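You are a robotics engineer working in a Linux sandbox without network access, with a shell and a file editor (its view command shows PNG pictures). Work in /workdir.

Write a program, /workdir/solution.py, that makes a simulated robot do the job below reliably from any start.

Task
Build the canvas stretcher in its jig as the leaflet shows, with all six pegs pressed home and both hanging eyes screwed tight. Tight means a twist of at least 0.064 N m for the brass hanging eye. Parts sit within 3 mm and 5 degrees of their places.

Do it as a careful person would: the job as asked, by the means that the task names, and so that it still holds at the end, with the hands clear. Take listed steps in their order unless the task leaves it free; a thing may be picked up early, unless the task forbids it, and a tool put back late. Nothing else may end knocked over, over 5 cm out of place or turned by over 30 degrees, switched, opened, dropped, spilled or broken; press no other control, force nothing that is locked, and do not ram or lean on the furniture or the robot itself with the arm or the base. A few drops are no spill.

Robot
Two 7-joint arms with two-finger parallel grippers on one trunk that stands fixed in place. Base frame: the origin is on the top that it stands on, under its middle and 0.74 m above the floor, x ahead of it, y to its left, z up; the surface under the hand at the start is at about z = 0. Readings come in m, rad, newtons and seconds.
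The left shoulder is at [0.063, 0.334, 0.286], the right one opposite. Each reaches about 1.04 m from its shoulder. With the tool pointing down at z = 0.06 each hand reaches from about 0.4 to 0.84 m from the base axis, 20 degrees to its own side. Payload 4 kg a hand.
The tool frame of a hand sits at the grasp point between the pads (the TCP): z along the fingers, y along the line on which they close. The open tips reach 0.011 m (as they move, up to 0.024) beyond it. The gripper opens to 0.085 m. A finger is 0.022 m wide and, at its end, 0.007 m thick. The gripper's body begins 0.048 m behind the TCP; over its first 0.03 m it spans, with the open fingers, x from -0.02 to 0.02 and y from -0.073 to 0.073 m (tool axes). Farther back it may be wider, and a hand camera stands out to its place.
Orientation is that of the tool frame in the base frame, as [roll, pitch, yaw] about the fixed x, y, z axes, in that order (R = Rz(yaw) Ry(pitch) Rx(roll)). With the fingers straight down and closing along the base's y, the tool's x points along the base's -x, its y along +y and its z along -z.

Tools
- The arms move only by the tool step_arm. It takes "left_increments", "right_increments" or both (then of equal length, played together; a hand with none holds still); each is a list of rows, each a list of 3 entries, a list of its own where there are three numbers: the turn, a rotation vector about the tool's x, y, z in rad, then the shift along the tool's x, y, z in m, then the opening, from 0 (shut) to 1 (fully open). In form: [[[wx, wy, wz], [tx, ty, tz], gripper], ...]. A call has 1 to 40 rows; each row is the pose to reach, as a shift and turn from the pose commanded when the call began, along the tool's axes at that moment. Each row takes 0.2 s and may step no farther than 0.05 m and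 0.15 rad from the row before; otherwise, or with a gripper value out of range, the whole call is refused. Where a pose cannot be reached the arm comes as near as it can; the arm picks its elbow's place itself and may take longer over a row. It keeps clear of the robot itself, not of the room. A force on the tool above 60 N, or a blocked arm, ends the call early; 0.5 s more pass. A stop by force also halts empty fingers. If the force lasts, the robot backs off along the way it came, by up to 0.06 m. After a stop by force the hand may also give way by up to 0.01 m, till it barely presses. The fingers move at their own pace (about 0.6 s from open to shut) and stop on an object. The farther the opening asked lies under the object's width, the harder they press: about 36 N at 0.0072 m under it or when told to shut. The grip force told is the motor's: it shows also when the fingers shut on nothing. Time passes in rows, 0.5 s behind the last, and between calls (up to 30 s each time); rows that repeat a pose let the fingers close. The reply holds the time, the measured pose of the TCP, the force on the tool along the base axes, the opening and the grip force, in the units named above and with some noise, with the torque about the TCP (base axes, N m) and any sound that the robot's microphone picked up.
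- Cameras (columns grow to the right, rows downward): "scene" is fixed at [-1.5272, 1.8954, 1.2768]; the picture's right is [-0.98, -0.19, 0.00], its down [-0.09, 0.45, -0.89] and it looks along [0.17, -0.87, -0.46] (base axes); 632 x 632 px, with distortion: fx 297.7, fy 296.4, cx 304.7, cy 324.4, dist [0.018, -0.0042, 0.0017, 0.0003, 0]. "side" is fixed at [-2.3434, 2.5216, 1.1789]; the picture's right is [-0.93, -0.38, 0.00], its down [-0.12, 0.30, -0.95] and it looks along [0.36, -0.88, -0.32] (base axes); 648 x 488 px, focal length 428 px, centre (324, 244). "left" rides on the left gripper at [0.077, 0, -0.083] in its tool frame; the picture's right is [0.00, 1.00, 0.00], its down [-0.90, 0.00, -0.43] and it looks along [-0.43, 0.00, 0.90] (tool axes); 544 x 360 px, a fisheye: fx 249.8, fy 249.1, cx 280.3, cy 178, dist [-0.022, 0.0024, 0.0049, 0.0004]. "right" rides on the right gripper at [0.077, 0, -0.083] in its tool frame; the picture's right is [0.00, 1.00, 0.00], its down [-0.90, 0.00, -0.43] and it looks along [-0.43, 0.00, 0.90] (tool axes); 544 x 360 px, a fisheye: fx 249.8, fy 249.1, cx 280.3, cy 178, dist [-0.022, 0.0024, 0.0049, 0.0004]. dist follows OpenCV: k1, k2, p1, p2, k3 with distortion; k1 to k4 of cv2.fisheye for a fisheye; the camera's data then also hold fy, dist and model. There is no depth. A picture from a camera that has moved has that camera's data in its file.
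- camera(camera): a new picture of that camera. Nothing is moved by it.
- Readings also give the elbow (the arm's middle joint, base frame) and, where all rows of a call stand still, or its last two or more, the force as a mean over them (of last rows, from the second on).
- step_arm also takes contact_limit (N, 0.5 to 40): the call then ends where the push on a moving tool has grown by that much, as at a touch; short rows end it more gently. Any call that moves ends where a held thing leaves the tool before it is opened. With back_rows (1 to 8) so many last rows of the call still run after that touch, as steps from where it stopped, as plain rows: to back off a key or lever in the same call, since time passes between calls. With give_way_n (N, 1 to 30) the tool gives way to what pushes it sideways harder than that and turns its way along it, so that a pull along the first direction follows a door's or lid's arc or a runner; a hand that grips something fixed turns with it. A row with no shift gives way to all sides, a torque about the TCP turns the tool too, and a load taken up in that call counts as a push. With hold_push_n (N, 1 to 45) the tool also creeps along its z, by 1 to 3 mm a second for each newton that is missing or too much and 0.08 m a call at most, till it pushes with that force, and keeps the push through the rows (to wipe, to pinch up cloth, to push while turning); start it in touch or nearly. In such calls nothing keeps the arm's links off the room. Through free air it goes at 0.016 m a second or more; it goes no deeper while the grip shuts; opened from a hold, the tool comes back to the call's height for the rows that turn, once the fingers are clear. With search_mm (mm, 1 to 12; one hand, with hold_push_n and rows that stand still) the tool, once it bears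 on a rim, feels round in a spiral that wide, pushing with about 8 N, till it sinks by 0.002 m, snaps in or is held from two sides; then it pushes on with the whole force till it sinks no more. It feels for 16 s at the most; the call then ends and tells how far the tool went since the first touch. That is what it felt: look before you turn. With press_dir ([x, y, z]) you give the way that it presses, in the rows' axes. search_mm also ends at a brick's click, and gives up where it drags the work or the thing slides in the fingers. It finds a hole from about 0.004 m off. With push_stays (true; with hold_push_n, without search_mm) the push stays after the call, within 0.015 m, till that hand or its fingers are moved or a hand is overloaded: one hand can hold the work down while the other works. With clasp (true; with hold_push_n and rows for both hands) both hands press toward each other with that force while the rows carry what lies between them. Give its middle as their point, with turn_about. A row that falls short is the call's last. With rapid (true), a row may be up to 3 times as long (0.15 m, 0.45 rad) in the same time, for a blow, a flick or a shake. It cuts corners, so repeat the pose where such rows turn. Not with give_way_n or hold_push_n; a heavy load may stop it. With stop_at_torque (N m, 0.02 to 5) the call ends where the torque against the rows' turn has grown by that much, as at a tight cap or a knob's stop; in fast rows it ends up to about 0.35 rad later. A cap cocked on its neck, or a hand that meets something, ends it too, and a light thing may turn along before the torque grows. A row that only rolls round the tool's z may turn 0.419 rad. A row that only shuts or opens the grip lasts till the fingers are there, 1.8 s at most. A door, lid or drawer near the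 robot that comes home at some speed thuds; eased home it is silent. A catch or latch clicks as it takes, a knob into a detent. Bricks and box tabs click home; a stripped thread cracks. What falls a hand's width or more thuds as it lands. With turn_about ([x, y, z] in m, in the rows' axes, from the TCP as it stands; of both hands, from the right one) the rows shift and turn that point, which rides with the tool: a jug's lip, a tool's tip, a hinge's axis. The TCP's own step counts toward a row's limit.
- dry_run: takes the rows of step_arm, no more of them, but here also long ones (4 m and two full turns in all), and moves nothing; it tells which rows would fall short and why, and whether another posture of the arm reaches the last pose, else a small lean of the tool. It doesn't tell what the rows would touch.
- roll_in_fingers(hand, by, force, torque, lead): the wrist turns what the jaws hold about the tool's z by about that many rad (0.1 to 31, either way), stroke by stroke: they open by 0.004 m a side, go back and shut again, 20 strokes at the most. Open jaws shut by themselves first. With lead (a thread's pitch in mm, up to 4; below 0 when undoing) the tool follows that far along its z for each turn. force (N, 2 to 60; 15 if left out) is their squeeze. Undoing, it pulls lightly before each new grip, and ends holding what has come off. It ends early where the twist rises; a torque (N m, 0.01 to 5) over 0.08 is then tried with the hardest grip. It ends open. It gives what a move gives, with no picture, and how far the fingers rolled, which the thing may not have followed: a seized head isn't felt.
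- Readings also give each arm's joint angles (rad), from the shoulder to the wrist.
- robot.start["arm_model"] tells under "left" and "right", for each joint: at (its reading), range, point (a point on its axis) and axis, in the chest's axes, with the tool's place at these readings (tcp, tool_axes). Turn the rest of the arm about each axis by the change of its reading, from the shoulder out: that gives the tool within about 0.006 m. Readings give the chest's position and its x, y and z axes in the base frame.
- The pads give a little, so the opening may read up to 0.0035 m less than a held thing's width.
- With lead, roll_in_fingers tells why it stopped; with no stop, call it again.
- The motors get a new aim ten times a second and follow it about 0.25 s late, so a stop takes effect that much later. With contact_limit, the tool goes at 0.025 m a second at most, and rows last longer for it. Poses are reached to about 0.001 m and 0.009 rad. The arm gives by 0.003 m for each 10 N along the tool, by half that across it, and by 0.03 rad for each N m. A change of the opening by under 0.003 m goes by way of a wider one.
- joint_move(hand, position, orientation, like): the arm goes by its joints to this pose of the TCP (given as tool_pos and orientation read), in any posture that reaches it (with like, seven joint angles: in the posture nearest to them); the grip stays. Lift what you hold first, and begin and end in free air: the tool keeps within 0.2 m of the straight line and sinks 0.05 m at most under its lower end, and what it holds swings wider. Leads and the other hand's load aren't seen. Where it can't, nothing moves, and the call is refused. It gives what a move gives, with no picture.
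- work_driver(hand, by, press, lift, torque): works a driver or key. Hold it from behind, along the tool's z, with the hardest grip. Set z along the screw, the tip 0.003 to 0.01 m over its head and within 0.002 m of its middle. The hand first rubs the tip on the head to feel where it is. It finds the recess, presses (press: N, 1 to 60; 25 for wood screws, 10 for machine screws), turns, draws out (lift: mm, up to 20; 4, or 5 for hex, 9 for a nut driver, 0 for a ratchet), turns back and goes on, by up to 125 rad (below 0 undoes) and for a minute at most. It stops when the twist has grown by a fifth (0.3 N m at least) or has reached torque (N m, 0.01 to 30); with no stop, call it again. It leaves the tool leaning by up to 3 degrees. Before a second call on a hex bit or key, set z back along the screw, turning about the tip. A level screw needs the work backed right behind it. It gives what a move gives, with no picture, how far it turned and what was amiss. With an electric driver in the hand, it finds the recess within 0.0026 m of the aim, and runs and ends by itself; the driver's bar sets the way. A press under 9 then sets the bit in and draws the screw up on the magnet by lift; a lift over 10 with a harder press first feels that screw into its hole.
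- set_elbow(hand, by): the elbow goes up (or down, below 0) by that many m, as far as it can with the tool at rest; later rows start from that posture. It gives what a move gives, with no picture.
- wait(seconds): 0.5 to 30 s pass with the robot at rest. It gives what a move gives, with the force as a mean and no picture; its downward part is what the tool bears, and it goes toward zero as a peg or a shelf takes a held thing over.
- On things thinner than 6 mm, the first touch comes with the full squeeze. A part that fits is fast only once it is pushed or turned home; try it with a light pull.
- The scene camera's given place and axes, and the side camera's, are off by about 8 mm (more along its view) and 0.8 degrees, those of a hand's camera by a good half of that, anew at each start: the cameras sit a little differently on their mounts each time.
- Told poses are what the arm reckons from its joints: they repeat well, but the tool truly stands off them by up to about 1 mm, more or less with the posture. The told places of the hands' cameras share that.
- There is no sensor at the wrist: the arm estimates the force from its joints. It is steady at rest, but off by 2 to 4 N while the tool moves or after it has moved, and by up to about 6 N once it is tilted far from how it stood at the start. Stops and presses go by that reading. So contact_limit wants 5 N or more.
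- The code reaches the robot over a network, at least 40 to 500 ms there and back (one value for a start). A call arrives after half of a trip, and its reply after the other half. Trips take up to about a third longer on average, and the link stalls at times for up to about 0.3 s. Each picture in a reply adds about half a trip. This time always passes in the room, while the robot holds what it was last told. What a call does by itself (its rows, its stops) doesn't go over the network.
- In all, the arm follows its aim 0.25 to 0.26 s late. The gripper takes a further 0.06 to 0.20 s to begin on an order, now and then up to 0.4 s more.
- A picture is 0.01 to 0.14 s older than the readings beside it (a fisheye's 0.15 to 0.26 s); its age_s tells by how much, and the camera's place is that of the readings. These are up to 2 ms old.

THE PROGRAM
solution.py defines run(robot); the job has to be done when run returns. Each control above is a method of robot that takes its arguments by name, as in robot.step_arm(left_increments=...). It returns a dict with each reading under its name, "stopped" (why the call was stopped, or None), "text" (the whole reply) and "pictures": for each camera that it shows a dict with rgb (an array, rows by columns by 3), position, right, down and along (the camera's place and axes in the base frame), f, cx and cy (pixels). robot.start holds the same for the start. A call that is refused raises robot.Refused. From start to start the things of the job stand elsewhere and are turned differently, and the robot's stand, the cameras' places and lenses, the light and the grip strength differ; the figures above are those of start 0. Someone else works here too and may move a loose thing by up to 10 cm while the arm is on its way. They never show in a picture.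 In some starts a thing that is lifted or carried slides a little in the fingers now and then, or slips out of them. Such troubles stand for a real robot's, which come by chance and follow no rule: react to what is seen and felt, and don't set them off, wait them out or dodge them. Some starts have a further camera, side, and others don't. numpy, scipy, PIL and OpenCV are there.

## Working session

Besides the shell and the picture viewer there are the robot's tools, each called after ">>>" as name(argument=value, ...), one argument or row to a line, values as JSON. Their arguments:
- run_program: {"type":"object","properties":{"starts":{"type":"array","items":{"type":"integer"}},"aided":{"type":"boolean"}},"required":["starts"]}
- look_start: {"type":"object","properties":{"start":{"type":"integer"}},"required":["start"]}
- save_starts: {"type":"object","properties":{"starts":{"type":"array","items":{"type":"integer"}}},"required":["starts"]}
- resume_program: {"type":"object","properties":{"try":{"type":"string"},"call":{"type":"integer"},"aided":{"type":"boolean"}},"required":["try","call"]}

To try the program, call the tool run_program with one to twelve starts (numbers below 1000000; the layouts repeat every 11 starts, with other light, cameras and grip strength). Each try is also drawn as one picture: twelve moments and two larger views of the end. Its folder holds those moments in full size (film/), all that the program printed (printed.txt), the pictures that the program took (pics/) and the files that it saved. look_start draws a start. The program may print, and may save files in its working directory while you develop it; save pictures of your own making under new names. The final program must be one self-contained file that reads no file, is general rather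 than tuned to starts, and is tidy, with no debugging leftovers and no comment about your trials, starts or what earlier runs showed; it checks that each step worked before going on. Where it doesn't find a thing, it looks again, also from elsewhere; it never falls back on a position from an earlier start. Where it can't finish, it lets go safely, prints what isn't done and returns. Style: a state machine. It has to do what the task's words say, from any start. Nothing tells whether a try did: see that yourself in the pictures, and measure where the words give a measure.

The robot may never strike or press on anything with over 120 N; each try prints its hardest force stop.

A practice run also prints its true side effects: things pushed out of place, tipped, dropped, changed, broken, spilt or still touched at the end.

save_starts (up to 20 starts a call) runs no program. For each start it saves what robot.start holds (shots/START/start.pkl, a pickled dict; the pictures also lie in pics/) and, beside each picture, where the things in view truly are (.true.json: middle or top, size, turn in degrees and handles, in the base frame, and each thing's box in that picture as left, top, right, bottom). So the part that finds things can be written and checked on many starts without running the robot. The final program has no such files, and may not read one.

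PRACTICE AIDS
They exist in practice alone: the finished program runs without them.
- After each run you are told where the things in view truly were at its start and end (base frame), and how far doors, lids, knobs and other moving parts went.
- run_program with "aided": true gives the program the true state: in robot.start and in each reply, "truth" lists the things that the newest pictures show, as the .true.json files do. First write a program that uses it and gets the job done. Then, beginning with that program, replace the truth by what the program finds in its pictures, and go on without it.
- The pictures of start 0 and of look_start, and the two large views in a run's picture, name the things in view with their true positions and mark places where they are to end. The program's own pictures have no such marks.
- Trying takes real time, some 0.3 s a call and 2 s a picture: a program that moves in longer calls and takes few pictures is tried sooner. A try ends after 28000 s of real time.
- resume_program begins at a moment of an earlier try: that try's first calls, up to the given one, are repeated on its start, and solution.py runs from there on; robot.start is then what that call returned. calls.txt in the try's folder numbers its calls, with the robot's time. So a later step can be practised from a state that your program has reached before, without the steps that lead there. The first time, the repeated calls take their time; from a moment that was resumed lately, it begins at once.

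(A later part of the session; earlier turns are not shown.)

```bash
cd /workdir && cat dev/s2_arm.py
```

```text
# ------------------------------------------------------------------------------------- the arms

FULL_GAP = 0.085
FINGER_HALF_WIDTH = 0.011
JOINT_MARGIN = np.array([0.05, 0.05, 0.05, 0.03, 0.05, 0.04, 0.06])
LEAST_ELBOW_BEND = 0.3
COLUMN_RADIUS = 0.048
POLE = [slab(np.eye(4), (-0.2, 0.025), (-0.025, 0.025), (0, 0.9)),
        slab(np.eye(4), (-0.09, 0.078), (-0.055, 0.055), (0, 0.115))]


def tip_reach(gap):
    """How far the finger tips stand beyond the TCP: they swing forward as they close."""
    link = 0.057
    return 0.024 - link + np.sqrt(link ** 2 - (gap / 2 - 0.005) ** 2)


def finger_points(gap):
    """Points on the outside of both finger ends, in the tool frame."""
    rows = [(x, side * (gap / 2 + back * thickness), tip_reach(gap) - depth)
            for depth, thickness in ((0, 0.007), (0.004, 0.007), (0.009, 0.008), (0.015, 0.012),
                                     (0.024, 0.013), (0.034, 0.014))
            for x in np.linspace(-FINGER_HALF_WIDTH, FINGER_HALF_WIDTH, 4)
            for back in (0, 1) for side in (-1, 1)]
    return np.array(rows)


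def hand_balls(gap, fine=False):
    """The hand from its finger tips to the wrist, as rows of x, y, z, radius in the tool frame."""
    tip = tip_reach(gap)
    one_side = [(0, gap / 2 + 0.008, tip - 0.044, 0.014), (0, gap / 2 + 0.018, tip - 0.056, 0.017),
                (0, 0.044 + 0.17 * gap, -0.062, 0.019), (0, 0.05 + 0.08 * gap, -0.078, 0.019),
                (0, 0.014, -0.076, 0.03), (0.06, 0.024, -0.155, 0.026)]
    if not fine:
        one_side += [(x, gap / 2 + 0.004, tip - depth, 0.006)
                     for x in (-0.006, 0.006) for depth in (0.005, 0.022)]
    balls = [(x, side * y, z, r) for x, y, z, r in one_side for side in (-1, 1)]
    balls += [(0, 0, z, 0.04) for z in np.arange(-0.12, -0.29, -0.032)]
    balls += [(-0.038, 0, -0.102, 0.027), (0.082, 0, -0.101, 0.022), (0.052, 0, -0.118, 0.012)]
    if fine:
        balls += [(*point, 0) for point in finger_points(gap)]
    return np.array(balls)


def place_balls(poses, balls):
    return balls[:, :3] @ poses[:, :3, :3].transpose(0, 2, 1) + poses[:, None, :3, 3]


def box_clearance(centres, radii, boxes):
    """For each set of balls, the least gap to any of the boxes."""
    least = np.full(len(centres), 1.0)
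    for box in boxes:
        least = np.minimum(least, (box.distance(centres) - radii).min(1))
    return least


def ball_clearance(centres, radii, others, other_radii):
    """For each set of balls, the least gap to its (or the one) set of other balls."""
    squares = ((centres ** 2).sum(-1)[..., None] + (others ** 2).sum(-1)[..., None, :]
               - 2 * centres @ np.swapaxes(others, -1, -2))
    return (np.sqrt(np.maximum(squares, 0)) - radii[:, None] - other_radii).min((1, 2))


class Chain:
    """Kinematics of one arm; every method takes a batch of postures."""

    LINK_RADII = np.array([0.058] * 8 + [0.048] * 6)

    def __init__(self, model, chest):
        self.rest = np.array(model["at"])
        self.low, self.high = np.array(model["range"]).T + [JOINT_MARGIN, -JOINT_MARGIN]
        self.low[3] = LEAST_ELBOW_BEND
        self.points = np.array(model["point"]) + chest
        self.axes = unit(model["axis"])
        self.tool = frame(model["tcp"] + chest, Rotation.from_matrix(np.array(model["tool_axes"]).T).as_matrix())
        foot = self.points[0] * [1, 1, 0]
        self.column = foot + np.outer(np.linspace(0, self.points[1, 2], 13), Z)

    def forward(self, postures):
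        """Tool poses, and a point on and the direction of each joint's axis."""
        change = np.atleast_2d(postures) - self.rest
        poses = np.tile(np.eye(4), (len(change), 1, 1))
        points, axes = np.zeros((2, len(change), 7, 3))
        for j, (point, axis) in enumerate(zip(self.points, self.axes)):
            points[:, j] = poses[:, :3, :3] @ point + poses[:, :3, 3]
            axes[:, j] = poses[:, :3, :3] @ axis
            twist = np.zeros((4, 4))
            twist[:3, :3] = np.cross(np.eye(3), axis)
            twist[:3, 3] = np.cross(point, axis)
            a = change[:, j, None, None]
            poses = poses @ (np.eye(4) + np.sin(a) * twist + (1 - np.cos(a)) * (twist @ twist))
        return poses @ self.tool, points, axes

    def solve(self, goals, seeds, rounds=25):
        """Postures near the seeds that reach the goals, and which of them do."""
        postures = np.clip(seeds, self.low, self.high)
        for _ in range(rounds):
            poses, points, axes = self.forward(postures)
            error = np.c_[goals[:, :3, 3] - poses[:, :3, 3],
                          0.3 * rotvec_of(goals[:, :3, :3] @ poses[:, :3, :3].transpose(0, 2, 1))]
            reached = np.linalg.norm(error, axis=1) < 0.001
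            if reached.all():
                break
            slopes = np.concatenate([np.cross(axes, poses[:, None, :3, 3] - points), 0.3 * axes], 2)
            for _ in range(2):
                square = slopes.transpose(0, 2, 1) @ slopes + 1e-4 * np.eye(6)
                step = (slopes @ np.linalg.solve(square, error[..., None]))[..., 0]
                slopes[((postures >= self.high) & (step > 0)) | ((postures <= self.low) & (step < 0))] = 0
            step /= np.maximum(1, np.abs(step).max(1, keepdims=True) / 0.4)
            postures = np.clip(postures + step, self.low, self.high)
        return postures, reached

    def links(self, points):
        """Centres of the balls that stand for the upper arm and the forearm."""
        shoulder, elbow, wrist = points[:, 1, None], points[:, 3, None], points[:, 5, None]
        return np.concatenate([shoulder + np.linspace(0, 1, 8)[:, None] * (elbow - shoulder),
                               elbow + np.linspace(1 / 6, 1, 6)[:, None] * (wrist - elbow)], 1)

    def seeds(self, goals, count):
        """For each goal, rough elbow-up postures that face it, with elbow and wrist varied."""
        wrists = goals[:, :3, 3] - 0.3 * goals[:, :3, 2] - self.points[1]
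        facing = np.arctan2(wrists[:, 1], wrists[:, 0]) * np.sign(self.axes[0, 2])
        spread = np.random.default_rng(0).uniform(-1, 1, (count, 7))
        seeds = np.tile([0, 0.6, 0, 1.6, 0, 0.9, 0] + spread * [0.3, 0.3, 1.3, 0.4, 1.2, 0.7, 2.8], (len(goals), 1, 1))
        seeds[..., 0] += facing[:, None]
        return seeds


class Planner:
    """Finds postures and joint paths for one arm that keep clear of the robot and of the room."""

    TRAVEL_MARGIN = 0.012
    SELF_MARGIN = 0.008

    def __init__(self, arm, other, boxes, gap, load=None):
        """load: balls (in the tool frame) of what the hand carries."""
        self.arm, self.chain, self.boxes, self.gap = arm, arm.chain, boxes, gap
        self.tall = [box for box in boxes if box.corners()[:, 2].max() > 0.08]
        self.carrying = load is not None
        self.balls = hand_balls(gap) if load is None else np.r_[hand_balls(gap), load]
        poses, points, _ = other.chain.forward(other.resting_posture())
        other_hand = hand_balls(FULL_GAP)
        self.robot = np.r_[arm.chain.column, other.chain.column, other.chain.links(points)[0],
                           place_balls(poses, other_hand)[0]]
        self.robot_radii = np.r_[np.full(2 * len(arm.chain.column), COLUMN_RADIUS), Chain.LINK_RADII, other_hand[:, 3]]

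    def body_clearance(self, poses, points):
        """The least gap from the arm to the robot itself, and from its links to the room."""
        hand, links, radii = place_balls(poses, self.balls), self.chain.links(points), self.balls[:, 3]
        own = len(self.chain.column)
        gaps = [ball_clearance(hand, radii, self.robot, self.robot_radii),
                ball_clearance(hand, radii, links[:, :6], Chain.LINK_RADII[:6]),
                ball_clearance(links, Chain.LINK_RADII, self.robot[own:], self.robot_radii[own:]) - 0.015,
                box_clearance(np.concatenate([hand, links], 1), np.r_[radii, Chain.LINK_RADII], POLE),
                box_clearance(links, Chain.LINK_RADII, self.tall) - 0.01,
                (links[..., 2] - Chain.LINK_RADII).min(1) - 0.07]
        return np.min(gaps, 0)

    def clearance(self, postures):
        poses, points, _ = self.chain.forward(postures)
        hand, radii = place_balls(poses, self.balls), self.balls[:, 3]
        return np.min([self.body_clearance(poses, points), box_clearance(hand, radii, self.boxes),
                       (hand[..., 2] - radii).min(1)], 0)

    def hand_clearance(self, poses):
        """The least gap from the hand alone to the room and the columns, true to the finger tips."""
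        balls = hand_balls(self.gap, fine=True)
        centres, radii = place_balls(poses, balls), balls[:, 3]
        columns = slice(2 * len(self.chain.column))
        return np.min([box_clearance(centres, radii, self.boxes + POLE), (centres[..., 2] - radii).min(1) + 0.002,
                       ball_clearance(centres, radii, self.robot[columns], self.robot_radii[columns])
                       - self.SELF_MARGIN], 0)

    def postures(self, starts, ends=None, near=None, count=10):
        """For each start pose, the best posture from which the tool can go straight on to the end
        pose, and its cost (infinite where there is none)."""
        near = self.arm.posture if near is None else near
        seeds = self.chain.seeds(starts, count)
        seeds[:, 0] = near
        postures, good = self.chain.solve(np.repeat(starts, count, 0), seeds.reshape(-1, 7))
        index = np.flatnonzero(good)
        cost = np.full(len(postures), np.inf)
        if len(index):
            first = last = postures[index]
            room = self.clearance(first)
            fine = room > self.SELF_MARGIN
            if ends is not None:
                last, reached = self.chain.solve(ends[index // count], first, 12)
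                poses, points, _ = self.chain.forward(last)
                room = np.minimum(room, self.body_clearance(poses, points))
                fine &= reached & (room > self.SELF_MARGIN) & (np.abs(last - first).max(1) < 0.8)
            slack = np.min([np.minimum(q - self.chain.low, self.chain.high - q) for q in (first, last)], 0)
            costs = (0.3 * np.abs(first - near).max(1) + 0.05 * np.abs(first - near).sum(1)
                     + np.exp(-slack / 0.08).sum(1) + np.exp(-room / 0.012)
                     + 0.5 * np.maximum(np.abs(first[:, [2, 4]]) - 1.6, 0).sum(1)
                     + 2 * np.maximum(0.25 - last[:, 5], 0))
            cost[index] = np.where(fine, costs, np.inf)
        best = cost.reshape(-1, count).argmin(1) + count * np.arange(len(starts))
        return postures[best], cost[best]

    def route(self, goal):
        """Postures to pass through on the way to the goal posture, or None."""
        start = self.arm.posture
        ends = np.array([start, goal])
        end_room = np.minimum(self.clearance(ends), self.TRAVEL_MARGIN) - 0.002
        end_heights = self.chain.forward(ends)[0][:, 2, 3]

        def clear(a, b, ceiling=1.0):
            way = np.linspace(a, b, int(np.abs(b - a).max() / 0.025) + 2)
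            away = np.abs(way[:, None] - ends).max(2)
            needed = np.minimum(self.TRAVEL_MARGIN, (end_room + 0.03 * away).min(1))
            tool = self.chain.forward(way)[0][:, :3, 3]
            sag = min(tool[0, 2], tool[-1, 2]) - tool[:, 2].min()
            bow = np.linalg.norm(tool - np.linspace(tool[0], tool[-1], len(tool)), axis=1).max()
            return (sag < 0.04 and bow < 0.15 and tool[:, 2].max() < ceiling
                    and (self.clearance(way) > needed).all())

        for rise in (0.03, 0.07, 0.15) if self.carrying else (1.0,):
            ceiling = end_heights.max() + rise
            if clear(start, goal, ceiling):
                return [goal]
            for path in self.bowed_paths(start, goal, min(rise, 0.12) - 0.015):
                if all(clear(a, b, ceiling) for a, b in zip(path, path[1:])):
                    return self.shortened(path, lambda a, b: clear(a, b, ceiling))
        path = self.random_path(start, goal, clear)
        return path and self.shortened(path, clear)

    def bowed_paths(self, start, goal, rise):
        """Paths on which the tool keeps its attitude and bows up and aside from the straight line."""
        a, b = self.chain.forward([start, goal])[0]
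        shares = np.linspace(0, 1, int(max(np.abs(goal - start).max() / 0.35, distance(a, b) / 0.08)) + 3)[1:-1]
        seeds = start + np.outer(shares, goal - start)
        swung = self.chain.forward(seeds)[0]
        aside = np.cross(Z, unit((b - a)[:3, 3] * [1, 1, 0]))
        for offset, up in itertools.product((0, 0.06, -0.06, 0.13, -0.13, 0.2, -0.2), (rise / 2, rise)):
            goals = [along((1 - t) * a[:3, 3] + t * b[:3, 3] + np.sin(np.pi * t) * offset * aside + up * Z,
                           (1 - t) * a[:3, 2] + t * b[:3, 2], pose[:3, 1]) for t, pose in zip(shares, swung)]
            postures, reached = self.chain.solve(np.array(goals), seeds, 15)
            path = [start, *postures[reached], goal]
            if np.abs(np.diff(path, axis=0)).max() < 1.2:
                yield path

    def random_path(self, start, goal, clear):
        """Two trees of postures grow from both ends until they meet."""
        rng = np.random.default_rng(1)
        trees = [[[start]], [[goal]]]
        for attempt in range(400):
            middle = start + rng.random() * (goal - start)
            target = np.clip(middle + rng.normal(0, 0.3 + attempt / 400, 7), self.chain.low, self.chain.high)
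            tips = []
            for tree in trees[::1 if attempt % 2 else -1]:
                branch = min(tree, key=lambda path: np.linalg.norm(path[-1] - target))
                while (step := np.abs(target - branch[-1]).max()) > 1e-9:
                    following = branch[-1] + (target - branch[-1]) * min(1, 0.5 / step)
                    if not clear(branch[-1], following):
                        break
                    branch = branch + [following]
                    tree.append(branch)
                target = branch[-1]
                tips.append(branch)
            if np.allclose(tips[0][-1], tips[1][-1]):
                from_start, from_goal = tips[::1 if attempt % 2 else -1]
                return from_start + from_goal[-2::-1]
        return None

    @staticmethod
    def shortened(path, clear):
        """The path without its start and without the postures that it can do without."""
        kept, i = [], 0
        while i < len(path) - 1:
            i = next(j for j in range(len(path) - 1, i, -1) if j == i + 1 or clear(path[i], path[j]))
            kept.append(path[i])
        return kept


class Arm:
    """One arm with its gripper and camera: sends the calls and keeps track of what was commanded."""

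    def __init__(self, robot, name, readings):
        self.robot, self.name, self.readings = robot, name, readings
        self.chain = Chain(robot.start["arm_model"][name], np.array(robot.start["chest position"]))
        self.aim = self.pose
        self.opening = self.gap
        self.camera_fix, self.cast = np.zeros(6), None
        self.park = None

    @property
    def pose(self):
        axes = Rotation.from_euler("xyz", self.readings[self.name + "_orientation"]).as_matrix()
        return frame(self.readings[self.name + "_tool_pos"], axes)

    @property
    def posture(self):
        return np.array(self.readings[self.name + "_joint angles"])

    @property
    def gap(self):
        return self.readings[self.name + "_finger_gap"]

    @property
    def force(self):
        return np.array(self.readings[self.name + "_ft_force"])

    def resting_posture(self):
        return self.posture if self.park is None else self.park

    def call(self, control, **arguments):
        try:
            reply = getattr(self.robot, control)(**arguments)
        except self.robot.Refused as refusal:
            raise Trouble(f"{control} was refused: {refusal}") from None
        self.readings.update(reply)
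        return reply

    def rows(self, goals, step, rest):
        rows, last = [], self.aim
        for goal in goals:
            swing = np.linalg.norm(rotvec_of((inverse(last) @ goal)[:3, :3]))
            count = int(max(distance(last, goal) / step, swing / 0.12)) + 1
            for share in np.arange(1, count + 1) / count:
                row = inverse(self.aim) @ between(last, goal, share)
                rows.append([rotvec_of(row[:3, :3]).tolist(), row[:3, 3].tolist(),
                             float(np.clip(self.opening / FULL_GAP, 0, 1))])
            last = goal
        return {self.name + "_increments": rows + rows[-1:] * rest}

    def can_go(self, *goals):
        return "fall short" not in self.call("dry_run", **self.rows(goals, 0.02, 0))["text"]

    def go(self, *goals, step=0.02, rest=0, **options):
        """Straight through the goals. Returns the reply, whose 'stopped' tells of a touch."""
        reply = self.call("step_arm", **self.rows(goals, step, rest), **options)
        followed = not (reply["stopped"] or "hold_push_n" in options or "out of reach" in reply["text"])
        self.aim = goals[-1] if followed else self.pose
        return reply

    def settle(self, goal, within=0.0004, swing=0.004, tries=3):
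        """Goes to the goal and takes up what the joints leave over."""
        self.go(goal, rest=1)
        for _ in range(tries):
            error = inverse(self.pose) @ goal
            if np.linalg.norm(error[:3, 3]) < within and np.linalg.norm(rotvec_of(error[:3, :3])) < swing:
                break
            self.go(between(self.aim, self.aim @ error, 0.7), rest=1)

    def set_gap(self, gap):
        self.opening = gap
        return self.go(self.aim)

    def swing(self, posture, pose=None):
        """By the joints to the posture, or to the pose in the posture nearest to it."""
        pose = self.chain.forward(posture)[0][0] if pose is None else pose
        reply = self.call("joint_move", hand=self.name, position=pose[:3, 3].tolist(), like=posture.tolist(),
                          orientation=Rotation.from_matrix(pose[:3, :3]).as_euler("xyz").tolist())
        self.aim = self.pose if reply["stopped"] else pose
        if reply["stopped"]:
            raise Trouble(reply["stopped"])

    def travel(self, planner, posture, pose=None):
        path = planner.route(posture)
        if not path:
            raise Trouble(f"no clear path for the {self.name} arm")
        for waypoint in path[:-1]:
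            self.swing(waypoint)
        self.swing(path[-1], pose)
```

```bash
cd /workdir && cat dev/s3_camera.py dev/s4_shapes.py
```

```text
# ------------------------------------------------------------------------------------- pictures

MOUNT = along((0.077, 0, -0.083), (-0.43, 0, 0.903), Y) @ turn(np.pi / 2 * Z)
LENS_FIELD = 59 * DEG
BENCH_TINT = (-0.06, 0.13)


def ramp(values, low, high):
    return np.clip((values - low) / (high - low), 0, 1)


def viewpoint(target, reach, yaw, slant):
    """The tool pose whose camera looks at the target from this far, slanted from straight down."""
    attitude = turn(yaw * Z) @ turn((25.5 * DEG - slant) * Y) @ turn(np.pi * Y)
    camera = attitude @ MOUNT
    return moved(attitude, target - reach * camera[:3, 2] - camera[:3, 3])


def colour_cast(tints):
    """The tint that grey has in a camera's pictures, told by the green bench top."""
    green = tints[:, 1] - 3 * tints[:, 0]
    bench = np.median(tints[green > np.percentile(green, 85)], 0)
    for _ in range(5):
        bench = np.median(tints[np.linalg.norm(tints - bench, axis=1) < 0.05], 0)
    return bench - np.float32(BENCH_TINT)


def material_maps(light, tints):
    """How much each pixel looks like each material. Tints are log(red / green), log(green / blue)."""
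    red, yellow = tints[..., 0], tints[..., 1]
    peg = ramp(np.minimum(red - 0.6 * yellow - 0.11, red - 0.2), -0.04, 0.04)
    glare = ramp(light, 5.45, 5.53)
    grey = ramp(np.hypot(red, yellow - 0.02), 0.11, 0.06)
    gold = cv2.GaussianBlur(yellow + 0.3 * red, (0, 0), 0.6)
    thin_gold = cv2.morphologyEx(gold, cv2.MORPH_TOPHAT, cv2.getStructuringElement(cv2.MORPH_ELLIPSE, (13, 13)))
    return {"wood": np.maximum(ramp(np.minimum(red + 0.02, yellow - 0.16), -0.02, 0.03) * (1 - peg), glare),
            "plate": grey * (1 - glare), "paper": np.maximum(grey * ramp(light, 4.9, 5.2), glare),
            "bright": np.exp(light - 5), "green": -5 * red, "peg": peg, 
            "brass": ramp(thin_gold, 0.04, 0.24) * (1 - cv2.dilate(peg, np.ones((3, 3))))}


class View:
    """One picture of a hand's fisheye camera, with the place that it was taken from."""

    def __init__(self, picture, arm, blockers):
        """blockers: balls (x, y, z, radius in the base frame) that stand for the robot's body."""
        self.rgb, self.tool, self.gap = picture["rgb"], arm.pose, arm.gap
        self.focal, self.middle = np.array([picture["f"], picture["fy"]]), np.array([picture["cx"], picture["cy"]])
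        self.lens = np.r_[picture["dist"][::-1], 1]
        axes = Rotation.from_matrix(np.array([picture[key] for key in ("right", "down", "along")]).T)
        self.told = frame(picture["position"], axes.as_matrix())
        self.correct(arm.camera_fix)
        self.free = self.free_pixels(blockers)
        logs = np.log(cv2.GaussianBlur(self.rgb.astype(np.float32), (0, 0), 0.6) + 8)
        self.light = logs[..., :2].mean(2)
        if arm.cast is None:
            arm.cast = colour_cast(-np.diff(logs)[self.free > 0])
        self.maps = material_maps(self.light, -np.diff(logs) - arm.cast)

    def correct(self, fix):
        self.pose = self.told @ frame(fix[:3]) @ turn(fix[3:])
        self.eye = self.pose[:3, 3]

    def project(self, points):
        local = (points - self.eye) @ self.pose[:3, :3]
        aside = np.hypot(local[..., 0], local[..., 1]) + 1e-12
        off_axis = np.minimum(np.arctan2(aside, local[..., 2]), 1.5)
        spread = off_axis * np.polyval(self.lens, off_axis ** 2) / aside
        return local[..., :2] * spread[..., None] * self.focal + self.middle

    def rays(self, pixels):
        flat = (pixels - self.middle) / self.focal
        spread = off_axis = np.linalg.norm(flat, axis=-1, keepdims=True) + 1e-12
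        for _ in range(6):
            off_axis = spread / np.polyval(self.lens, np.minimum(off_axis, 1.5) ** 2)
        return np.concatenate([flat * np.sin(off_axis) / spread, np.cos(off_axis)], -1) @ self.pose[:3, :3].T

    def sample(self, image, points):
        """The image's values at these points, which come as an array of rows by columns by 3."""
        pixels = self.project(points).astype(np.float32)
        return cv2.remap(image, pixels[..., 0], pixels[..., 1], cv2.INTER_LINEAR)

    def slopes(self, pose, points):
        """Pixels of points that are given in the pose's axes, and how a small shift and turn of the pose moves them."""
        nudges = np.concatenate([np.broadcast_to(np.eye(3), (len(points), 3, 3)), np.cross(np.eye(3), points[:, None])], 1)
        pixels = self.project(apply(pose, points))
        return pixels, (self.project(apply(pose, points[:, None] + 1e-5 * nudges)) - pixels[:, None]) / 1e-5

    def shows(self, points, boxes=()):
        """Which of the points are in the picture, with neither the robot nor a box in front of them."""
        seen = self.sample(self.free, points[None])[0] > 0.99
        for box in boxes:
            seen &= ~box.hides(self.eye, points)
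        return seen

    def free_pixels(self, blockers):
        """1 where the picture shows the room, 0 where it shows the robot or the lens's rim."""
        free = np.zeros(self.rgb.shape[:2], np.uint8)
        cv2.circle(free, np.int32(self.middle), int(LENS_FIELD * self.focal[0]), 1, -1)
        tip = tip_reach(self.gap)
        for side in (-1, 1):
            inner = side * self.gap / 2
            links = [slab(self.tool, (-0.0115, 0.0115), (inner, inner + side * 0.009), (tip - 0.04, tip)),
                     slab(self.tool, (-0.014, 0.014), (inner + side * 0.004, inner + side * 0.015), (tip - 0.05, tip - 0.012)),
                     slab(self.tool, (-0.02, 0.02), (inner - side * 0.002, side * 0.07), (tip - 0.075, tip - 0.04)),
                     slab(self.tool, (-0.03, 0.03), (0, side * 0.07), (-0.08, -0.06))]
            for link in links:
                cv2.fillConvexPoly(free, cv2.convexHull(np.int32(self.project(link.corners()))), 0)
        rim = np.array([compass(yaw) for yaw in np.arange(0, 360, 30) * DEG])
        for *centre, radius in blockers:
            away = centre - self.eye
            if angle(away, self.pose[:3, 2]) < LENS_FIELD + np.arcsin(min(1, radius / np.linalg.norm(away))):
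                outline = apply(along(centre, away, self.pose[:3, 0] + 1e-3), radius * rim)
                cv2.fillConvexPoly(free, cv2.convexHull(np.int32(self.project(outline))), 0)
        return cv2.erode(free, np.ones((5, 5)), borderValue=0).astype(np.float32)


def floor_points(low, high, height, cell):
    """A level grid of points; its rows run along x, its columns along y."""
    xs, ys = np.meshgrid(np.arange(low[0], high[0], cell), np.arange(low[1], high[1], cell), indexing="ij")
    return np.dstack([xs, ys, np.full_like(xs, height)])


def track_texture(views):
    """Spots on the bench that three or more of the views show: their pixels in each view, or NaN."""
    spots = np.array([view.eye - view.pose[:3, 2] * view.eye[2] / view.pose[2, 2] for view in views])
    points = floor_points(spots.min(0) - 0.12, spots.max(0) + 0.12, 0.006, 0.001)
    maps, masks = [], []
    for view in views:
        light = view.sample(view.light, points)
        detail = cv2.GaussianBlur(light, (0, 0), 0.8) - cv2.GaussianBlur(light, (0, 0), 8)
        maps.append(np.uint8(np.clip(128 + 300 * detail, 0, 255)))
        usable = (view.sample(view.free, points) > 0.99) & (unit(view.eye - points)[..., 2] > 0.6)
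        masks.append(cv2.erode(np.uint8(usable), np.ones((19, 19)), borderValue=0))
    tracks, flow = [], dict(winSize=(15, 15), maxLevel=2)
    for first, mask in zip(maps, masks):
        corners = cv2.goodFeaturesToTrack(first, 200, 0.01, 12, mask=mask, blockSize=7)
        if corners is None:
            continue
        pixels = []
        for view, other, usable in zip(views, maps, masks):
            there = cv2.calcOpticalFlowPyrLK(first, other, corners, None, **flow)[0]
            back = cv2.calcOpticalFlowPyrLK(other, first, there, None, **flow)[0]
            cells = there[:, 0, ::-1]
            good = usable[tuple(np.clip(np.int32(cells), 0, np.array(usable.shape) - 1).T)] > 0
            good &= np.linalg.norm(back - corners, axis=2)[:, 0] < 0.5
            found = view.project(points[0, 0] + 0.001 * cells @ np.eye(3)[:2])
            pixels.append(np.where(good[:, None], found, np.nan))
        tracks.append(pixels)
    tracks = np.concatenate(tracks, 1) if tracks else np.zeros((len(views), 0, 2))
    return tracks[:, np.isfinite(tracks[..., 0]).sum(0) >= 3]


def meeting_points(eyes, rays, weights):
    """For each column of rays (views by points by 3), the point that is nearest to them all."""
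    across = (np.eye(3) - rays[..., None] * rays[..., None, :]) * weights[..., None, None]
    pull = np.einsum("vnij,vj->ni", across, eyes)
    return np.linalg.solve(across.sum(0) + 1e-9 * np.eye(3), pull[..., None])[..., 0]


def calibrate(views, fix):
    """How the camera truly sits on its mount: the shift and turn that make the views agree with
    each other and with the bench top at z = 0. None if they show too little to tell."""
    for first_scale in (3, 1):
        tracks = track_texture(views)
        weights = seen = np.isfinite(tracks[..., 0]) * 1.0
        if len(seen[0]) < 60:
            return None
        local = [view.rays(np.nan_to_num(pixels)) @ view.pose[:3, :3] for view, pixels in zip(views, tracks)]

        def misses(fix):
            for view in views:
                view.correct(fix)
            eyes = np.array([view.eye for view in views])
            rays = np.array([ray @ view.pose[:3, :3].T for view, ray in zip(views, local)])
            points = meeting_points(eyes, rays, weights)
            return (unit(points - eyes[:, None]) - rays) * views[0].focal[0], points[:, 2]

        def residuals(fix):
            errors, heights = misses(fix)
            return np.r_[(errors * np.sqrt(weights)[..., None]).ravel(), 150 * heights * on_bench, fix * 100]

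        on_bench = 0
        for scale in (first_scale, 1, 0.7, 0.5, 0.5):
            fix = least_squares(residuals, fix, x_scale=0.001, max_nfev=4).x
            errors, heights = misses(fix)
            weights = seen / (1 + (errors ** 2).sum(-1) / scale ** 2) ** 2
            agreed = weights.sum(0) > 1.8
            if agreed.sum() < 40:
                return None
            lowest = heights[agreed & (heights < np.percentile(heights[agreed], 20) + 0.003)]
            on_bench = agreed & (np.abs(heights - np.median(lowest)) < 0.002) & (first_scale == 1)
    return fix


# ------------------------------------------------------------------------------------- the parts

BAR_HEIGHT, PLATE_TOP, FENCE_TOP = 0.018, 0.017, 0.025
FRAME_TOP = PLATE_TOP + BAR_HEIGHT
SPAN_X, SPAN_Y = 0.0985, 0.1365
HOLE_RADIUS, PILOT_RADIUS = 0.005, 0.002


def edge(start, end, height, drop=0.0):
    """Samples of a level edge whose face lies on its left: rows of point, outward direction, and
    how far the wall below the edge drops if that wall has the face's colour."""
    start, end = np.array([*start, height]), np.array([*end, height])
    count = int(np.linalg.norm(end - start) / 0.009) + 2
    shares = (np.arange(count) + 1) / (count + 1)
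    return np.c_[start + np.outer(shares, end - start), np.tile([*np.cross(unit(end - start), Z), drop], (count, 1))]


def rectangle(xs, ys, height, drop=0.0):
    corners = [(xs[0], ys[0]), (xs[1], ys[0]), (xs[1], ys[1]), (xs[0], ys[1])]
    return np.vstack([edge(corners[i - 1], corners[i], height, drop) for i in range(4)])


def rim(x, y, height, radius):
    ring = np.array([compass(yaw) for yaw in np.arange(0, 360, 22.5) * DEG])
    return np.c_[[x, y, height] + radius * ring, -ring, np.zeros(len(ring))]


def framed(xs, ys, band):
    """A pattern for the coarse search: the material inside the rectangle, none in a band round it."""
    return [(*xs, *ys, 1.0), (xs[0] - band, xs[0], *ys, -0.15), (xs[1], xs[1] + band, *ys, -0.15),
            (*xs, ys[0] - band, ys[0], -0.3), (*xs, ys[1], ys[1] + band, -0.3)]


@dataclass(eq=False)
class Kind:
    """The shape of a thing in its own axes."""
    name: str
    material: str
    solids: list = field(default_factory=list)      # x, y and z ranges of the boxes that hold it
    pattern: list = None                            # x range, y range and weight of patches, from above
    outline: np.ndarray = None                      # samples of its edges
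    balls: np.ndarray = None                        # balls that fill a small part; its tip is the origin

    @property
    def size(self):
        return np.ptp(self.solids[0], axis=1)


def bar_kind(name, length, width, holes, notches=()):
    x, y = length / 2, width / 2
    stops = [-x, *notches, x]
    heights = itertools.cycle([BAR_HEIGHT / 2, BAR_HEIGHT] if notches else [BAR_HEIGHT])
    spans = list(zip(stops, stops[1:], heights))
    edges = [edge((a, -y), (b, -y), z) for a, b, z in spans] + [edge((b, y), (a, y), z) for a, b, z in spans]
    edges += [edge((x, -y), (x, y), spans[0][2]), edge((-x, y), (-x, -y), spans[0][2])]
    edges += [rim(at, 0, spans[0][2], radius) for at, radius in holes]
    return Kind(name, "wood", [((-x, x), (-y, y), (0, BAR_HEIGHT))], framed((-x, x), (-y, y), 0.009), np.vstack(edges))


def jig_kind():
    fences = [((0.1153, 0.1288), (0.104, 0.1669)), ((0.06, 0.1288), (0.1534, 0.1669)), ((0.07, 0.0817), (0.0706, 0.095))]
    drop = FENCE_TOP - PLATE_TOP
    corner = [(0.1288, 0.104), (0.1153, 0.104), (0.1153, 0.1534), (0.06, 0.1534), (0.06, 0.1669)]
    quarter = np.vstack([rectangle(*fences[2], FENCE_TOP, drop)]
                        + [edge(b, a, FENCE_TOP, drop) for a, b in zip(corner, corner[1:])])
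    signs = grid((-1, 1), (-1, 1))
    solids = [((-0.132, 0.132), (-0.17, 0.17), (0, PLATE_TOP))]
    solids += [(sx * np.array(xs), sy * np.array(ys), (0, FENCE_TOP)) for sx, sy in signs for xs, ys in fences]
    pattern = [(*sorted(xs), *sorted(ys), -0.04) for xs, ys, _ in solids[1:]]
    pattern += [(*patch[:4], patch[4] if patch[4] > 0 else patch[4] / 2) for patch in framed(*solids[0][:2], 0.015)]
    return Kind("jig", "plate", solids, pattern, np.vstack([quarter * [sx, sy, 1, sx, sy, 1, 1] for sx, sy in signs]))


def peg_board_kind():
    block, top = ((-0.11, 0.11), (-0.05, 0.05)), 0.026
    holes = [rim(x, y, top, 0.0025 if x > 0.05 else 0.0055) for x in (-0.085, -0.035, 0.015, 0.085) for y in (-0.025, 0.025)]
    return Kind("peg board", "wood", [(*block, (0, top)), ((-0.12, 0.14), (-0.06, 0.19), (0, 0.006))],
                framed(*block, 0.012), np.vstack([rectangle(*block, top), *holes]))


def ring_of_balls(radius, height, ball, count):
    return [(*(radius * compass(yaw))[:2], height, ball) for yaw in np.arange(count) * 2 * np.pi / count]


def peg_kind():
    balls = [(0, 0, z, 0.00475) for z in np.arange(0.006, 0.018, 0.0028)] + ring_of_balls(0.0018, 0.0022, 0.0022, 6)
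    for z, ball in ((0.018, 0.002), (0.0208, 0.003), (0.0237, 0.003), (0.0265, 0.002)):
        balls += ring_of_balls(0.008 - ball, z, ball, 14)
    return Kind("peg", "peg", [((-0.008, 0.008), (-0.008, 0.008), (0, 0.0285))], balls=np.array(balls + [(0, 0, 0.0223, 0.0062)]))


def eye_kind():
    balls = [(0, 0, z, 0.0018) for z in np.arange(0.0018, 0.017, 0.0018)] + ring_of_balls(0.0035, 0.0145, 0.0015, 10)
    balls += [(x, 0, 0.027 + y, r) for x, y, _, r in ring_of_balls(0.0093, 0, 0.0017, 32)]
    return Kind("eye", "brass", [((-0.011, 0.011), (-0.003, 0.003), (0, 0.038))], balls=np.array(balls))


END_HOLES = [(-SPAN_X, HOLE_RADIUS), (SPAN_X, HOLE_RADIUS)]
LONG_BAR = bar_kind("long bar", 0.305, 0.032, [(x, HOLE_RADIUS) for x in (-SPAN_Y, 0, SPAN_Y)], (-0.1205, -0.012, 0.012, 0.1205))
SHORT_BAR = bar_kind("short bar", 0.229, 0.032, END_HOLES + [(0, PILOT_RADIUS)])
BRACE = bar_kind("brace", 0.229, 0.024, END_HOLES)
JIG, PEG_BOARD, PEG, EYE = jig_kind(), peg_board_kind(), peg_kind(), eye_kind()
LEAFLET = Kind("leaflet", "paper", pattern=[(0, 0.03, -0.21, 0.21, 1), (-0.025, 0, -0.21, 0.21, -0.6),
                                            (0, 0.03, -0.24, -0.21, -0.2), (0, 0.03, 0.21, 0.24, -0.2)])


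@dataclass(eq=False)
class Thing:
    kind: Kind
    pose: np.ndarray
    quality: float = 1.0

    @property
    def boxes(self):
        return [slab(self.pose, *spans) for spans in self.kind.solids]

    @property
    def centre(self):
        return apply(self.pose, np.mean(self.kind.solids[0], 1))
```

```bash
cd /workdir && cat dev/s5_finders.py; cat dev/ds.py dev/build.py dev/proxy.py dev/xs.py
```

```text
# ------------------------------------------------------------------------------------- finding things

CELL = 0.003
BENCH = ((-0.03, -0.69), (0.75, 0.58))
HALF_TURN = np.arange(-90, 90, 2) * DEG
FREE = np.full(6, 3.0) * [10, 10, 10, 1, 1, 1]
ON_BENCH = np.array([30, 30, 3e3, 1e3, 1e3, 3])


def mosaic(views, material, height, covered=()):
    """The bench from above: from -0.5 to 0.5, how well the views agree that the material is at this height."""
    points = floor_points(*BENCH, height, CELL)
    total = weights = 0
    for view in views:
        weight = view.sample(view.free, points) * ramp(unit(view.eye - points)[..., 2], 0.45, 0.9) ** 2
        total, weights = total + weight * (view.sample(view.maps[material], points) - 0.5), weights + weight
    shares = total / (weights + 0.002)
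    for box in covered:
        shares[box.distance(points) < 0.003] = -0.5
    return np.float32(shares)


def peaks(scores, spacing, least, count):
    """The cells of the highest local maxima."""
    cells = np.argwhere((scores == maximum_filter(scores, spacing)) & (scores > least))
    return cells[np.argsort(-scores[tuple(cells.T)])[:count]]


def rough_places(shares, kind, yaws, count, least=0.45):
    """Where the kind's pattern fits the mosaic best: level poses on the bench."""
    reach = int(np.linalg.norm(np.abs(kind.pattern)[:, :4].reshape(-1, 2, 2).max(2), axis=1).max() / CELL) + 1
    around = floor_points([-reach * CELL] * 2, [(reach + 0.5) * CELL] * 2, 0, CELL)
    scores = []
    for yaw in yaws:
        x, y, _ = (around @ turn(yaw * Z)[:3, :3]).transpose(2, 0, 1)
        patches = [(ramp(np.minimum.reduce([x - x0, x1 - x, y - y0, y1 - y]), -CELL / 2, CELL / 2), weight)
                   for x0, x1, y0, y1, weight in kind.pattern]
        kernel = sum(weight * patch / patch.sum() for patch, weight in patches)
        scores.append(cv2.filter2D(shares, -1, np.float32(kernel), borderType=cv2.BORDER_CONSTANT))
    turns = np.argmax(scores, 0)
    return [level(*(BENCH[0] + CELL * cell), 0, yaws[turns[tuple(cell)]])
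            for cell in peaks(np.max(scores, 0), 9, least, count)]


def improve(pose, start, slopes, misses, stiffness):
    """One least squares step of the pose; springs along its own axes hold it to the start pose."""
    back = inverse(pose) @ start
    slopes = np.vstack([*slopes, np.diag(stiffness)])
    misses = np.concatenate([*misses, stiffness * np.r_[back[:3, 3], rotvec_of(back[:3, :3])]])
    step = np.linalg.lstsq(slopes, misses, rcond=None)[0]
    step /= max(1, np.linalg.norm(step[:3]) / 0.005, np.linalg.norm(step[3:]) / 0.25)
    return pose @ frame(step[:3]) @ turn(step[3:])


def edge_misses(view, outline, pose, shade, reach, boxes):
    """For the edge samples that the view shows: their index, how many pixels off the picture has
    the edge, the slopes of that, and how clear the edge is."""
    points, outward = outline[:, :3].copy(), outline[:, 3:6]
    sight = unit(apply(inverse(pose), view.eye) - points)
    points[:, 2] -= outline[:, 6] * ((sight * outward).sum(1) > 0)
    index = np.flatnonzero((sight[:, 2] > 0.45) & view.shows(apply(pose, points + 0.002 * outward), boxes)
                           & view.shows(apply(pose, points - 0.002 * outward)))
    if not len(index):
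        return index, np.zeros(0), np.zeros((0, 6)), np.zeros(0)
    points, outward = points[index], outward[index]
    pixels, slopes = view.slopes(pose, points)
    tangent = unit(np.einsum("ni,nij->nj", np.cross(Z, outward), slopes[:, :3]))
    normal = tangent[:, ::-1] * [1, -1]
    scale = np.einsum("ni,nij,nj->n", outward, slopes[:, :3], normal)
    normal *= np.sign(scale)[:, None]
    span = max(2.0, reach * np.median(np.abs(scale)))
    steps = np.arange(-np.ceil(span) - 1, np.ceil(span) + 1.1, 0.25)
    across = np.float32(pixels[:, None] + steps[:, None] * normal[:, None])
    profile = gaussian_filter1d(cv2.remap(view.maps[shade], across[..., 0], across[..., 1], cv2.INTER_LINEAR), 3, 1)
    fall, steps = profile[:, :-8] - profile[:, 8:], steps[4:-4]
    best = (fall * np.exp(-0.5 * (steps / span) ** 2)).argmax(1)
    near = np.maximum(fall - 0.6 * fall[np.arange(len(fall)), best, None], 0) * (np.abs(steps - steps[best, None]) < 1.6)
    misses = near @ steps / (near.sum(1) + 1e-9)
    return index, misses, np.einsum("nij,nj->ni", slopes, normal), ramp(fall[np.arange(len(fall)), best], 0.02, 0.12)


def fit_edges(views, outline, start, stiffness, shade="bright", reach=0.006, boxes=()):
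    """The pose near the start at which the outline lies on the edges in the views, and for each
    sample the share of the views showing it that agree (NaN if none shows it)."""
    pose = start
    for reach in reach * np.array([1, 1, 0.7, 0.5, 0.3, 0.2, 0.2]):
        found = [edge_misses(view, outline, pose, shade, reach, boxes) for view in views]
        index, misses, slopes, clear = (np.concatenate(column) for column in zip(*found))
        weights = np.sqrt(clear / (1 + (misses / max(0.6, 500 * reach)) ** 2))
        pose = improve(pose, start, [slopes * weights[:, None]], [misses * weights], stiffness)
    agree = np.bincount(index, (np.abs(misses) < 1.2) & (clear > 0.3), len(outline))
    shown = np.bincount(index, minlength=len(outline))
    return pose, np.where(shown, agree / np.maximum(shown, 1), np.nan)


def fit_thing(views, kind, start, stiffness=FREE, least_shown=0.5, **options):
    """The thing as fitted to the views; its quality is the share of its outline that they confirm."""
    shade = "green" if kind is JIG else "bright"
    pose, agreement = fit_edges(views, kind.outline, start, stiffness, shade, **options)
    return Thing(kind, pose, np.nansum(agreement) / max(np.isfinite(agreement).sum(), least_shown * len(agreement)))


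def best_of(things, least):
    best = max(things, key=lambda thing: thing.quality, default=None)
    return best if best and best.quality >= least else None


def find_leaflet(views):
    """The middle of the leaflet's lower edge, x toward the wall."""
    places = rough_places(mosaic(views, "paper", 0.003), LEAFLET, np.arange(-20, 21, 2) * DEG, 3, 0.35)
    return max(places, key=lambda pose: pose[0, 3], default=None)


def find_jig(views):
    places = rough_places(mosaic(views, "plate", PLATE_TOP), JIG, HALF_TURN, 3, 0.3)
    return best_of([fit_thing(views, JIG, pose, ON_BENCH, reach=0.008) for pose in places], 0.5)


def find_peg_board(views, covered):
    places = rough_places(mosaic(views, "wood", 0.026, covered), PEG_BOARD, HALF_TURN, 2)
    return best_of([fit_thing(views, PEG_BOARD, pose @ turn(half * Z), ON_BENCH) for pose in places for half in (0, np.pi)], 0.6)


def overlap(a, b):
    spine = apply(a.pose, grid(np.linspace(-0.4, 0.4, 9) * a.kind.size[0], [0], [BAR_HEIGHT / 2]))
    return (b.boxes[0].distance(spine) < 0.004).mean() > 0.4


def find_bars(views, covered, kinds):
    shares = mosaic(views, "wood", 0.016, covered)
    fits = [fit_thing(views, kind, moved(pose, 0.004 * Z), FREE * [1, 1, 1, 30, 1, 1], least_shown=0.8)
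            for kind in kinds for pose in rough_places(shares, kind, HALF_TURN, 6)]
    bars = []
    for fit in sorted(fits, key=lambda fit: -fit.quality):
        if fit.quality > 0.6 and not any(overlap(fit, bar) for bar in bars):
            bars.append(fit)
    return bars

import sys; sys.path.insert(0,'/workdir/dev')
import subprocess; subprocess.run(['python3','/workdir/dev/build.py','lib'])
from lib import *
import pickle,glob,time,os
class FR:
    def __init__(s,start): s.start=start
def blockers_of(arms,h):
    o=arms['left' if h=='right' else 'right']; poses,pts,_=o.chain.forward(o.posture); hb=hand_balls(o.gap)
    own=arms[h].chain; 
    C=np.r_[own.column,o.chain.column,o.chain.links(pts)[0],place_balls(poses,hb)[0]]
    return np.c_[C,np.r_[np.full(26,COLUMN_RADIUS),Chain.LINK_RADII,hb[:,3]]]
def load(run,cal=True):
    """returns views (list, each with .hand,.truth), arms"""
    L=pickle.load(open(f'/workdir/runs/{run}/log.pkl','rb')); st=L[0][2]; rd=dict(st)
    arms={h:Arm(FR(st),h,rd) for h in('left','right')}; V=[]
    cache=f'/tmp/fix_{run}.pkl'
    if cal and os.path.exists(cache):
        for h,f in pickle.load(open(cache,'rb')).items(): arms[h].camera_fix=f
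    for n,k,r in L:
        if n=='camera': rd.update(r['state'])
        if n in('start','camera'):
            for h in('left','right'):
                if h in r['pictures']:
                    v=View(r['pictures'][h],arms[h],blockers_of(arms,h)); v.hand=h; v.truth=r.get('truth'); v.start=n=='start'; V.append(v)
    return V,arms
RUNS=['013_start%d'%s for s in (13,14,15,16,17,18,19,20,22,23)]
def tile(ims,cols,path='/tmp/m.png',scale=1):
    ims=[np.uint8(np.clip(i*255,0,255)) if i.dtype!=np.uint8 else i for i in ims]
    ims=[np.dstack([i]*3) if i.ndim==2 else i for i in ims]
    if scale!=1: ims=[cv2.resize(i,None,fx=scale,fy=scale,interpolation=cv2.INTER_AREA if scale<1 else cv2.INTER_NEAREST) for i in ims]
    h=max(i.shape[0] for i in ims)+2; w=max(i.shape[1] for i in ims)+2
    W=np.zeros((h*((len(ims)+cols-1)//cols),w*cols,3),np.uint8)
    for k,i in enumerate(ims): W[k//cols*h:k//cols*h+i.shape[0],k%cols*w:k%cols*w+i.shape[1]]=i
    cv2.imwrite(path,W[...,::-1])
def truths(V):
    T=[]
    for v in V:
        for t in v.truth or []:
            if 'yaw' in t and not any(t['name']==u['name'] and np.linalg.norm(np.subtract(t['centre'],u['centre']))<0.02 for u in T): T.append(t)
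    return T
def err(thing,T,name):
    c=thing.centre; t=min([t for t in T if name in t['name']],key=lambda t:np.linalg.norm(c-t['centre']))
    dy=(np.degrees(heading(thing.pose[:3,0]))-t['yaw']+45)%90-45
    return '%s q%.2f d%s yaw%.1f tilt%.1f/%d'%(thing.kind.name,thing.quality,((c-t['centre'])*1e3).round(1),dy,np.degrees(angle(thing.pose[:3,2],Z)),t['tilt'])
def draw(v,things,scale=1):
    im=cv2.resize(v.rgb,None,fx=scale,fy=scale,interpolation=cv2.INTER_CUBIC)
    for t in things:
        P=t.kind.outline[:,:3] if t.kind.outline is not None else t.kind.balls[:,:3]
        for u in (v.project(apply(t.pose,P))+0.5)*scale-0.5: cv2.circle(im,np.int32(u*16),8,(255,0,255) if t.kind.outline is not None else (0,0,255),-1,shift=4)
    return im
#!/usr/bin/env python3
"""build.py [final | experiment.py]"""
import sys,glob
src=''.join(open(f).read() for f in sorted(glob.glob('/workdir/dev/s[0-9]_*.py')))
open('/workdir/dev/lib.py','w').write(src)
if len(sys.argv)>1 and sys.argv[1]=='lib': sys.exit()
if len(sys.argv)>1 and sys.argv[1]=='final': src=src.rstrip()+'\n'
else:
    for f in sys.argv[1:]: src+='\n'+open(f).read()
    src+='\n'+open('/workdir/dev/proxy.py').read()
compile(src,'solution.py','exec')
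open('/workdir/solution.py','w').write(src)
# ---- development harness (not part of the final program)
import pickle as _pickle, time as _time, traceback as _tb, builtins as _b
_out=open('out.txt','w'); _t0=_time.time()
def print(*a,**k): _b.print(*a,file=_out,flush=True)
class _Proxy:
    def __init__(s,r):
        s._r=r; s.start=r.start; s.Refused=r.Refused; s._log=[('start',{},dict(r.start))]; s._n=0; s._st=dict(r.start)
    def __getattr__(s,name):
        def f(**k):
            s._n+=1
            try: r=getattr(s._r,name)(**k)
            except s.Refused as e:
                print('  #%d'%s._n,name,'REFUSED',e); raise
            rr=dict(r)
            if 'left_tool_pos' in r: s._st={a:b for a,b in r.items() if a not in('pictures','text','truth')}
            else: rr['state']=s._st
            s._log.append((name,k,rr))
            h=k.get('hand') or k.get('camera') or ('left' if 'left_increments' in k else 'right' if 'right_increments' in k else getattr(s,'_h','right'))
            s._h=h
            opts={a:b for a,b in k.items() if a not in('hand','left_increments','right_increments','like','position','orientation')}
            if 'left_tool_pos' in r:
                print('  #%d'%s._n,name,h[0],opts or '','t',r['time_s'],r[h+'_tool_pos'],'F',r[h+'_ft_force'],'M',r[h+'_moment'],'gap',r[h+'_finger_gap'],r[h+'_grip_force'])
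            else: print('  #%d'%s._n,name,h[0],'pic %d'%(sum(n=='camera' for n,_,_ in s._log)-1) if name=='camera' else '')
            known=('time_s','left_','right_','chest','left joints allow','right joints allow','taken','every row')
            for l in r['text'].split('\n'):
                if not l.startswith(known): print('     >>',l[:230])
            return r
        return f
_run=run
def run(robot):
    p=_Proxy(robot)
    try: _run(p)
    except Exception:
        print(_tb.format_exc()); _b.print(_tb.format_exc()[-600:])
    finally:
        _pickle.dump(p._log,open('log.pkl','wb')); print('real time',round(_time.time()-_t0),'cpu',round(_time.process_time()))
MOUNT = along((0.077, 0, -0.083), (-0.43, 0, 0.903), Y) @ turn(np.pi / 2 * Z)
def viewpoint(target,dist,yaw,tilt):
    R=tool([0,0,0],yaw,25.5*DEG-tilt); cam=R@MOUNT
    return moved(R,np.array(target)-dist*cam[:3,2]-cam[:3,3])
SURVEY={'left':[(0.33,-0.06,0,20),(0.45,0.25,-20,15),(0.40,0.36,-80,25),(0.24,0.28,-120,10),(0.24,0.10,-60,-15),(0.30,0.22,30,0)],
 'right':[(0.45,-0.48,0,25),(0.52,-0.28,20,15),(0.33,-0.10,70,20),(0.20,-0.30,120,15),(0.17,-0.48,60,-15),(0.32,-0.45,-40,-5)]}
def run(robot):
    e=E(robot); T={t['name']:t for t in robot.start['truth']}
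    lf=T['stretcher leaflet']['centre']; e.boxes[0]=slab(level(lf[0]-0.0965,lf[1],0)@turn(30.5*DEG*Y),(0,0.2),(-0.21,0.21),(0,0.31))
    dx=T['stretcher jig']['centre'][0]-0.303
    e.boxes[2:]=[slab(np.eye(4),(0.48+dx,1),(-2,2),(0.62,0.7)),slab(np.eye(4),(0.71+dx,1),(-2,2),(0,1))]
    seen=[]
    def look(h,target,dist,yaw=None,tilt=None,avoid=()):
        C=[(y,t) for y in np.arange(-180,180,20) for t in (-25,-10,10,25,35)] if yaw is None else [(yaw+dy,tilt+dt) for dy in (0,-20,20,-40,40) for dt in (0,-15,15,-30)]
        P=np.array([viewpoint(target,dist,y*DEG,t*DEG) for y,t in C]); pl=e.planner(h); q,c=pl.postures(P,count=5)
        if yaw is not None: c=c+np.array([abs(y-yaw)/40+abs(t-tilt)/30 for y,t in C])
        for r in avoid: c=c+5*np.array([max(0,45*DEG-angle((p@MOUNT)[:3,2],r)) for p in P])
        i=c.argmin(); print('look',h,np.round(target,3),C[i],c[i].round(2))
        if not np.isfinite(c[i]): return None
        e.A[h].travel(pl,q[i],P[i]); r=robot.camera(camera=h)
        for t in r['truth']:
            if t['name'] in('wooden peg','brass hanging eye') and not any(np.linalg.norm(np.subtract(t['centre'],s))<0.005 for s in seen): seen.append(t['centre'])
        return (P[i]@MOUNT)[:3,2]
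    for h in ('left','right'):
        for x,y,yaw,tilt in SURVEY[h]: look(h,[x,y,0],0.30,yaw,tilt)
        if h=='left': e.park(h)
    for c in sorted(seen,key=lambda c:heading(np.subtract(c,[0.3,-0.1,0]))):
        r=look('right',c,0.19)
        if r is not None: look('right',c,0.19,avoid=[r])
```

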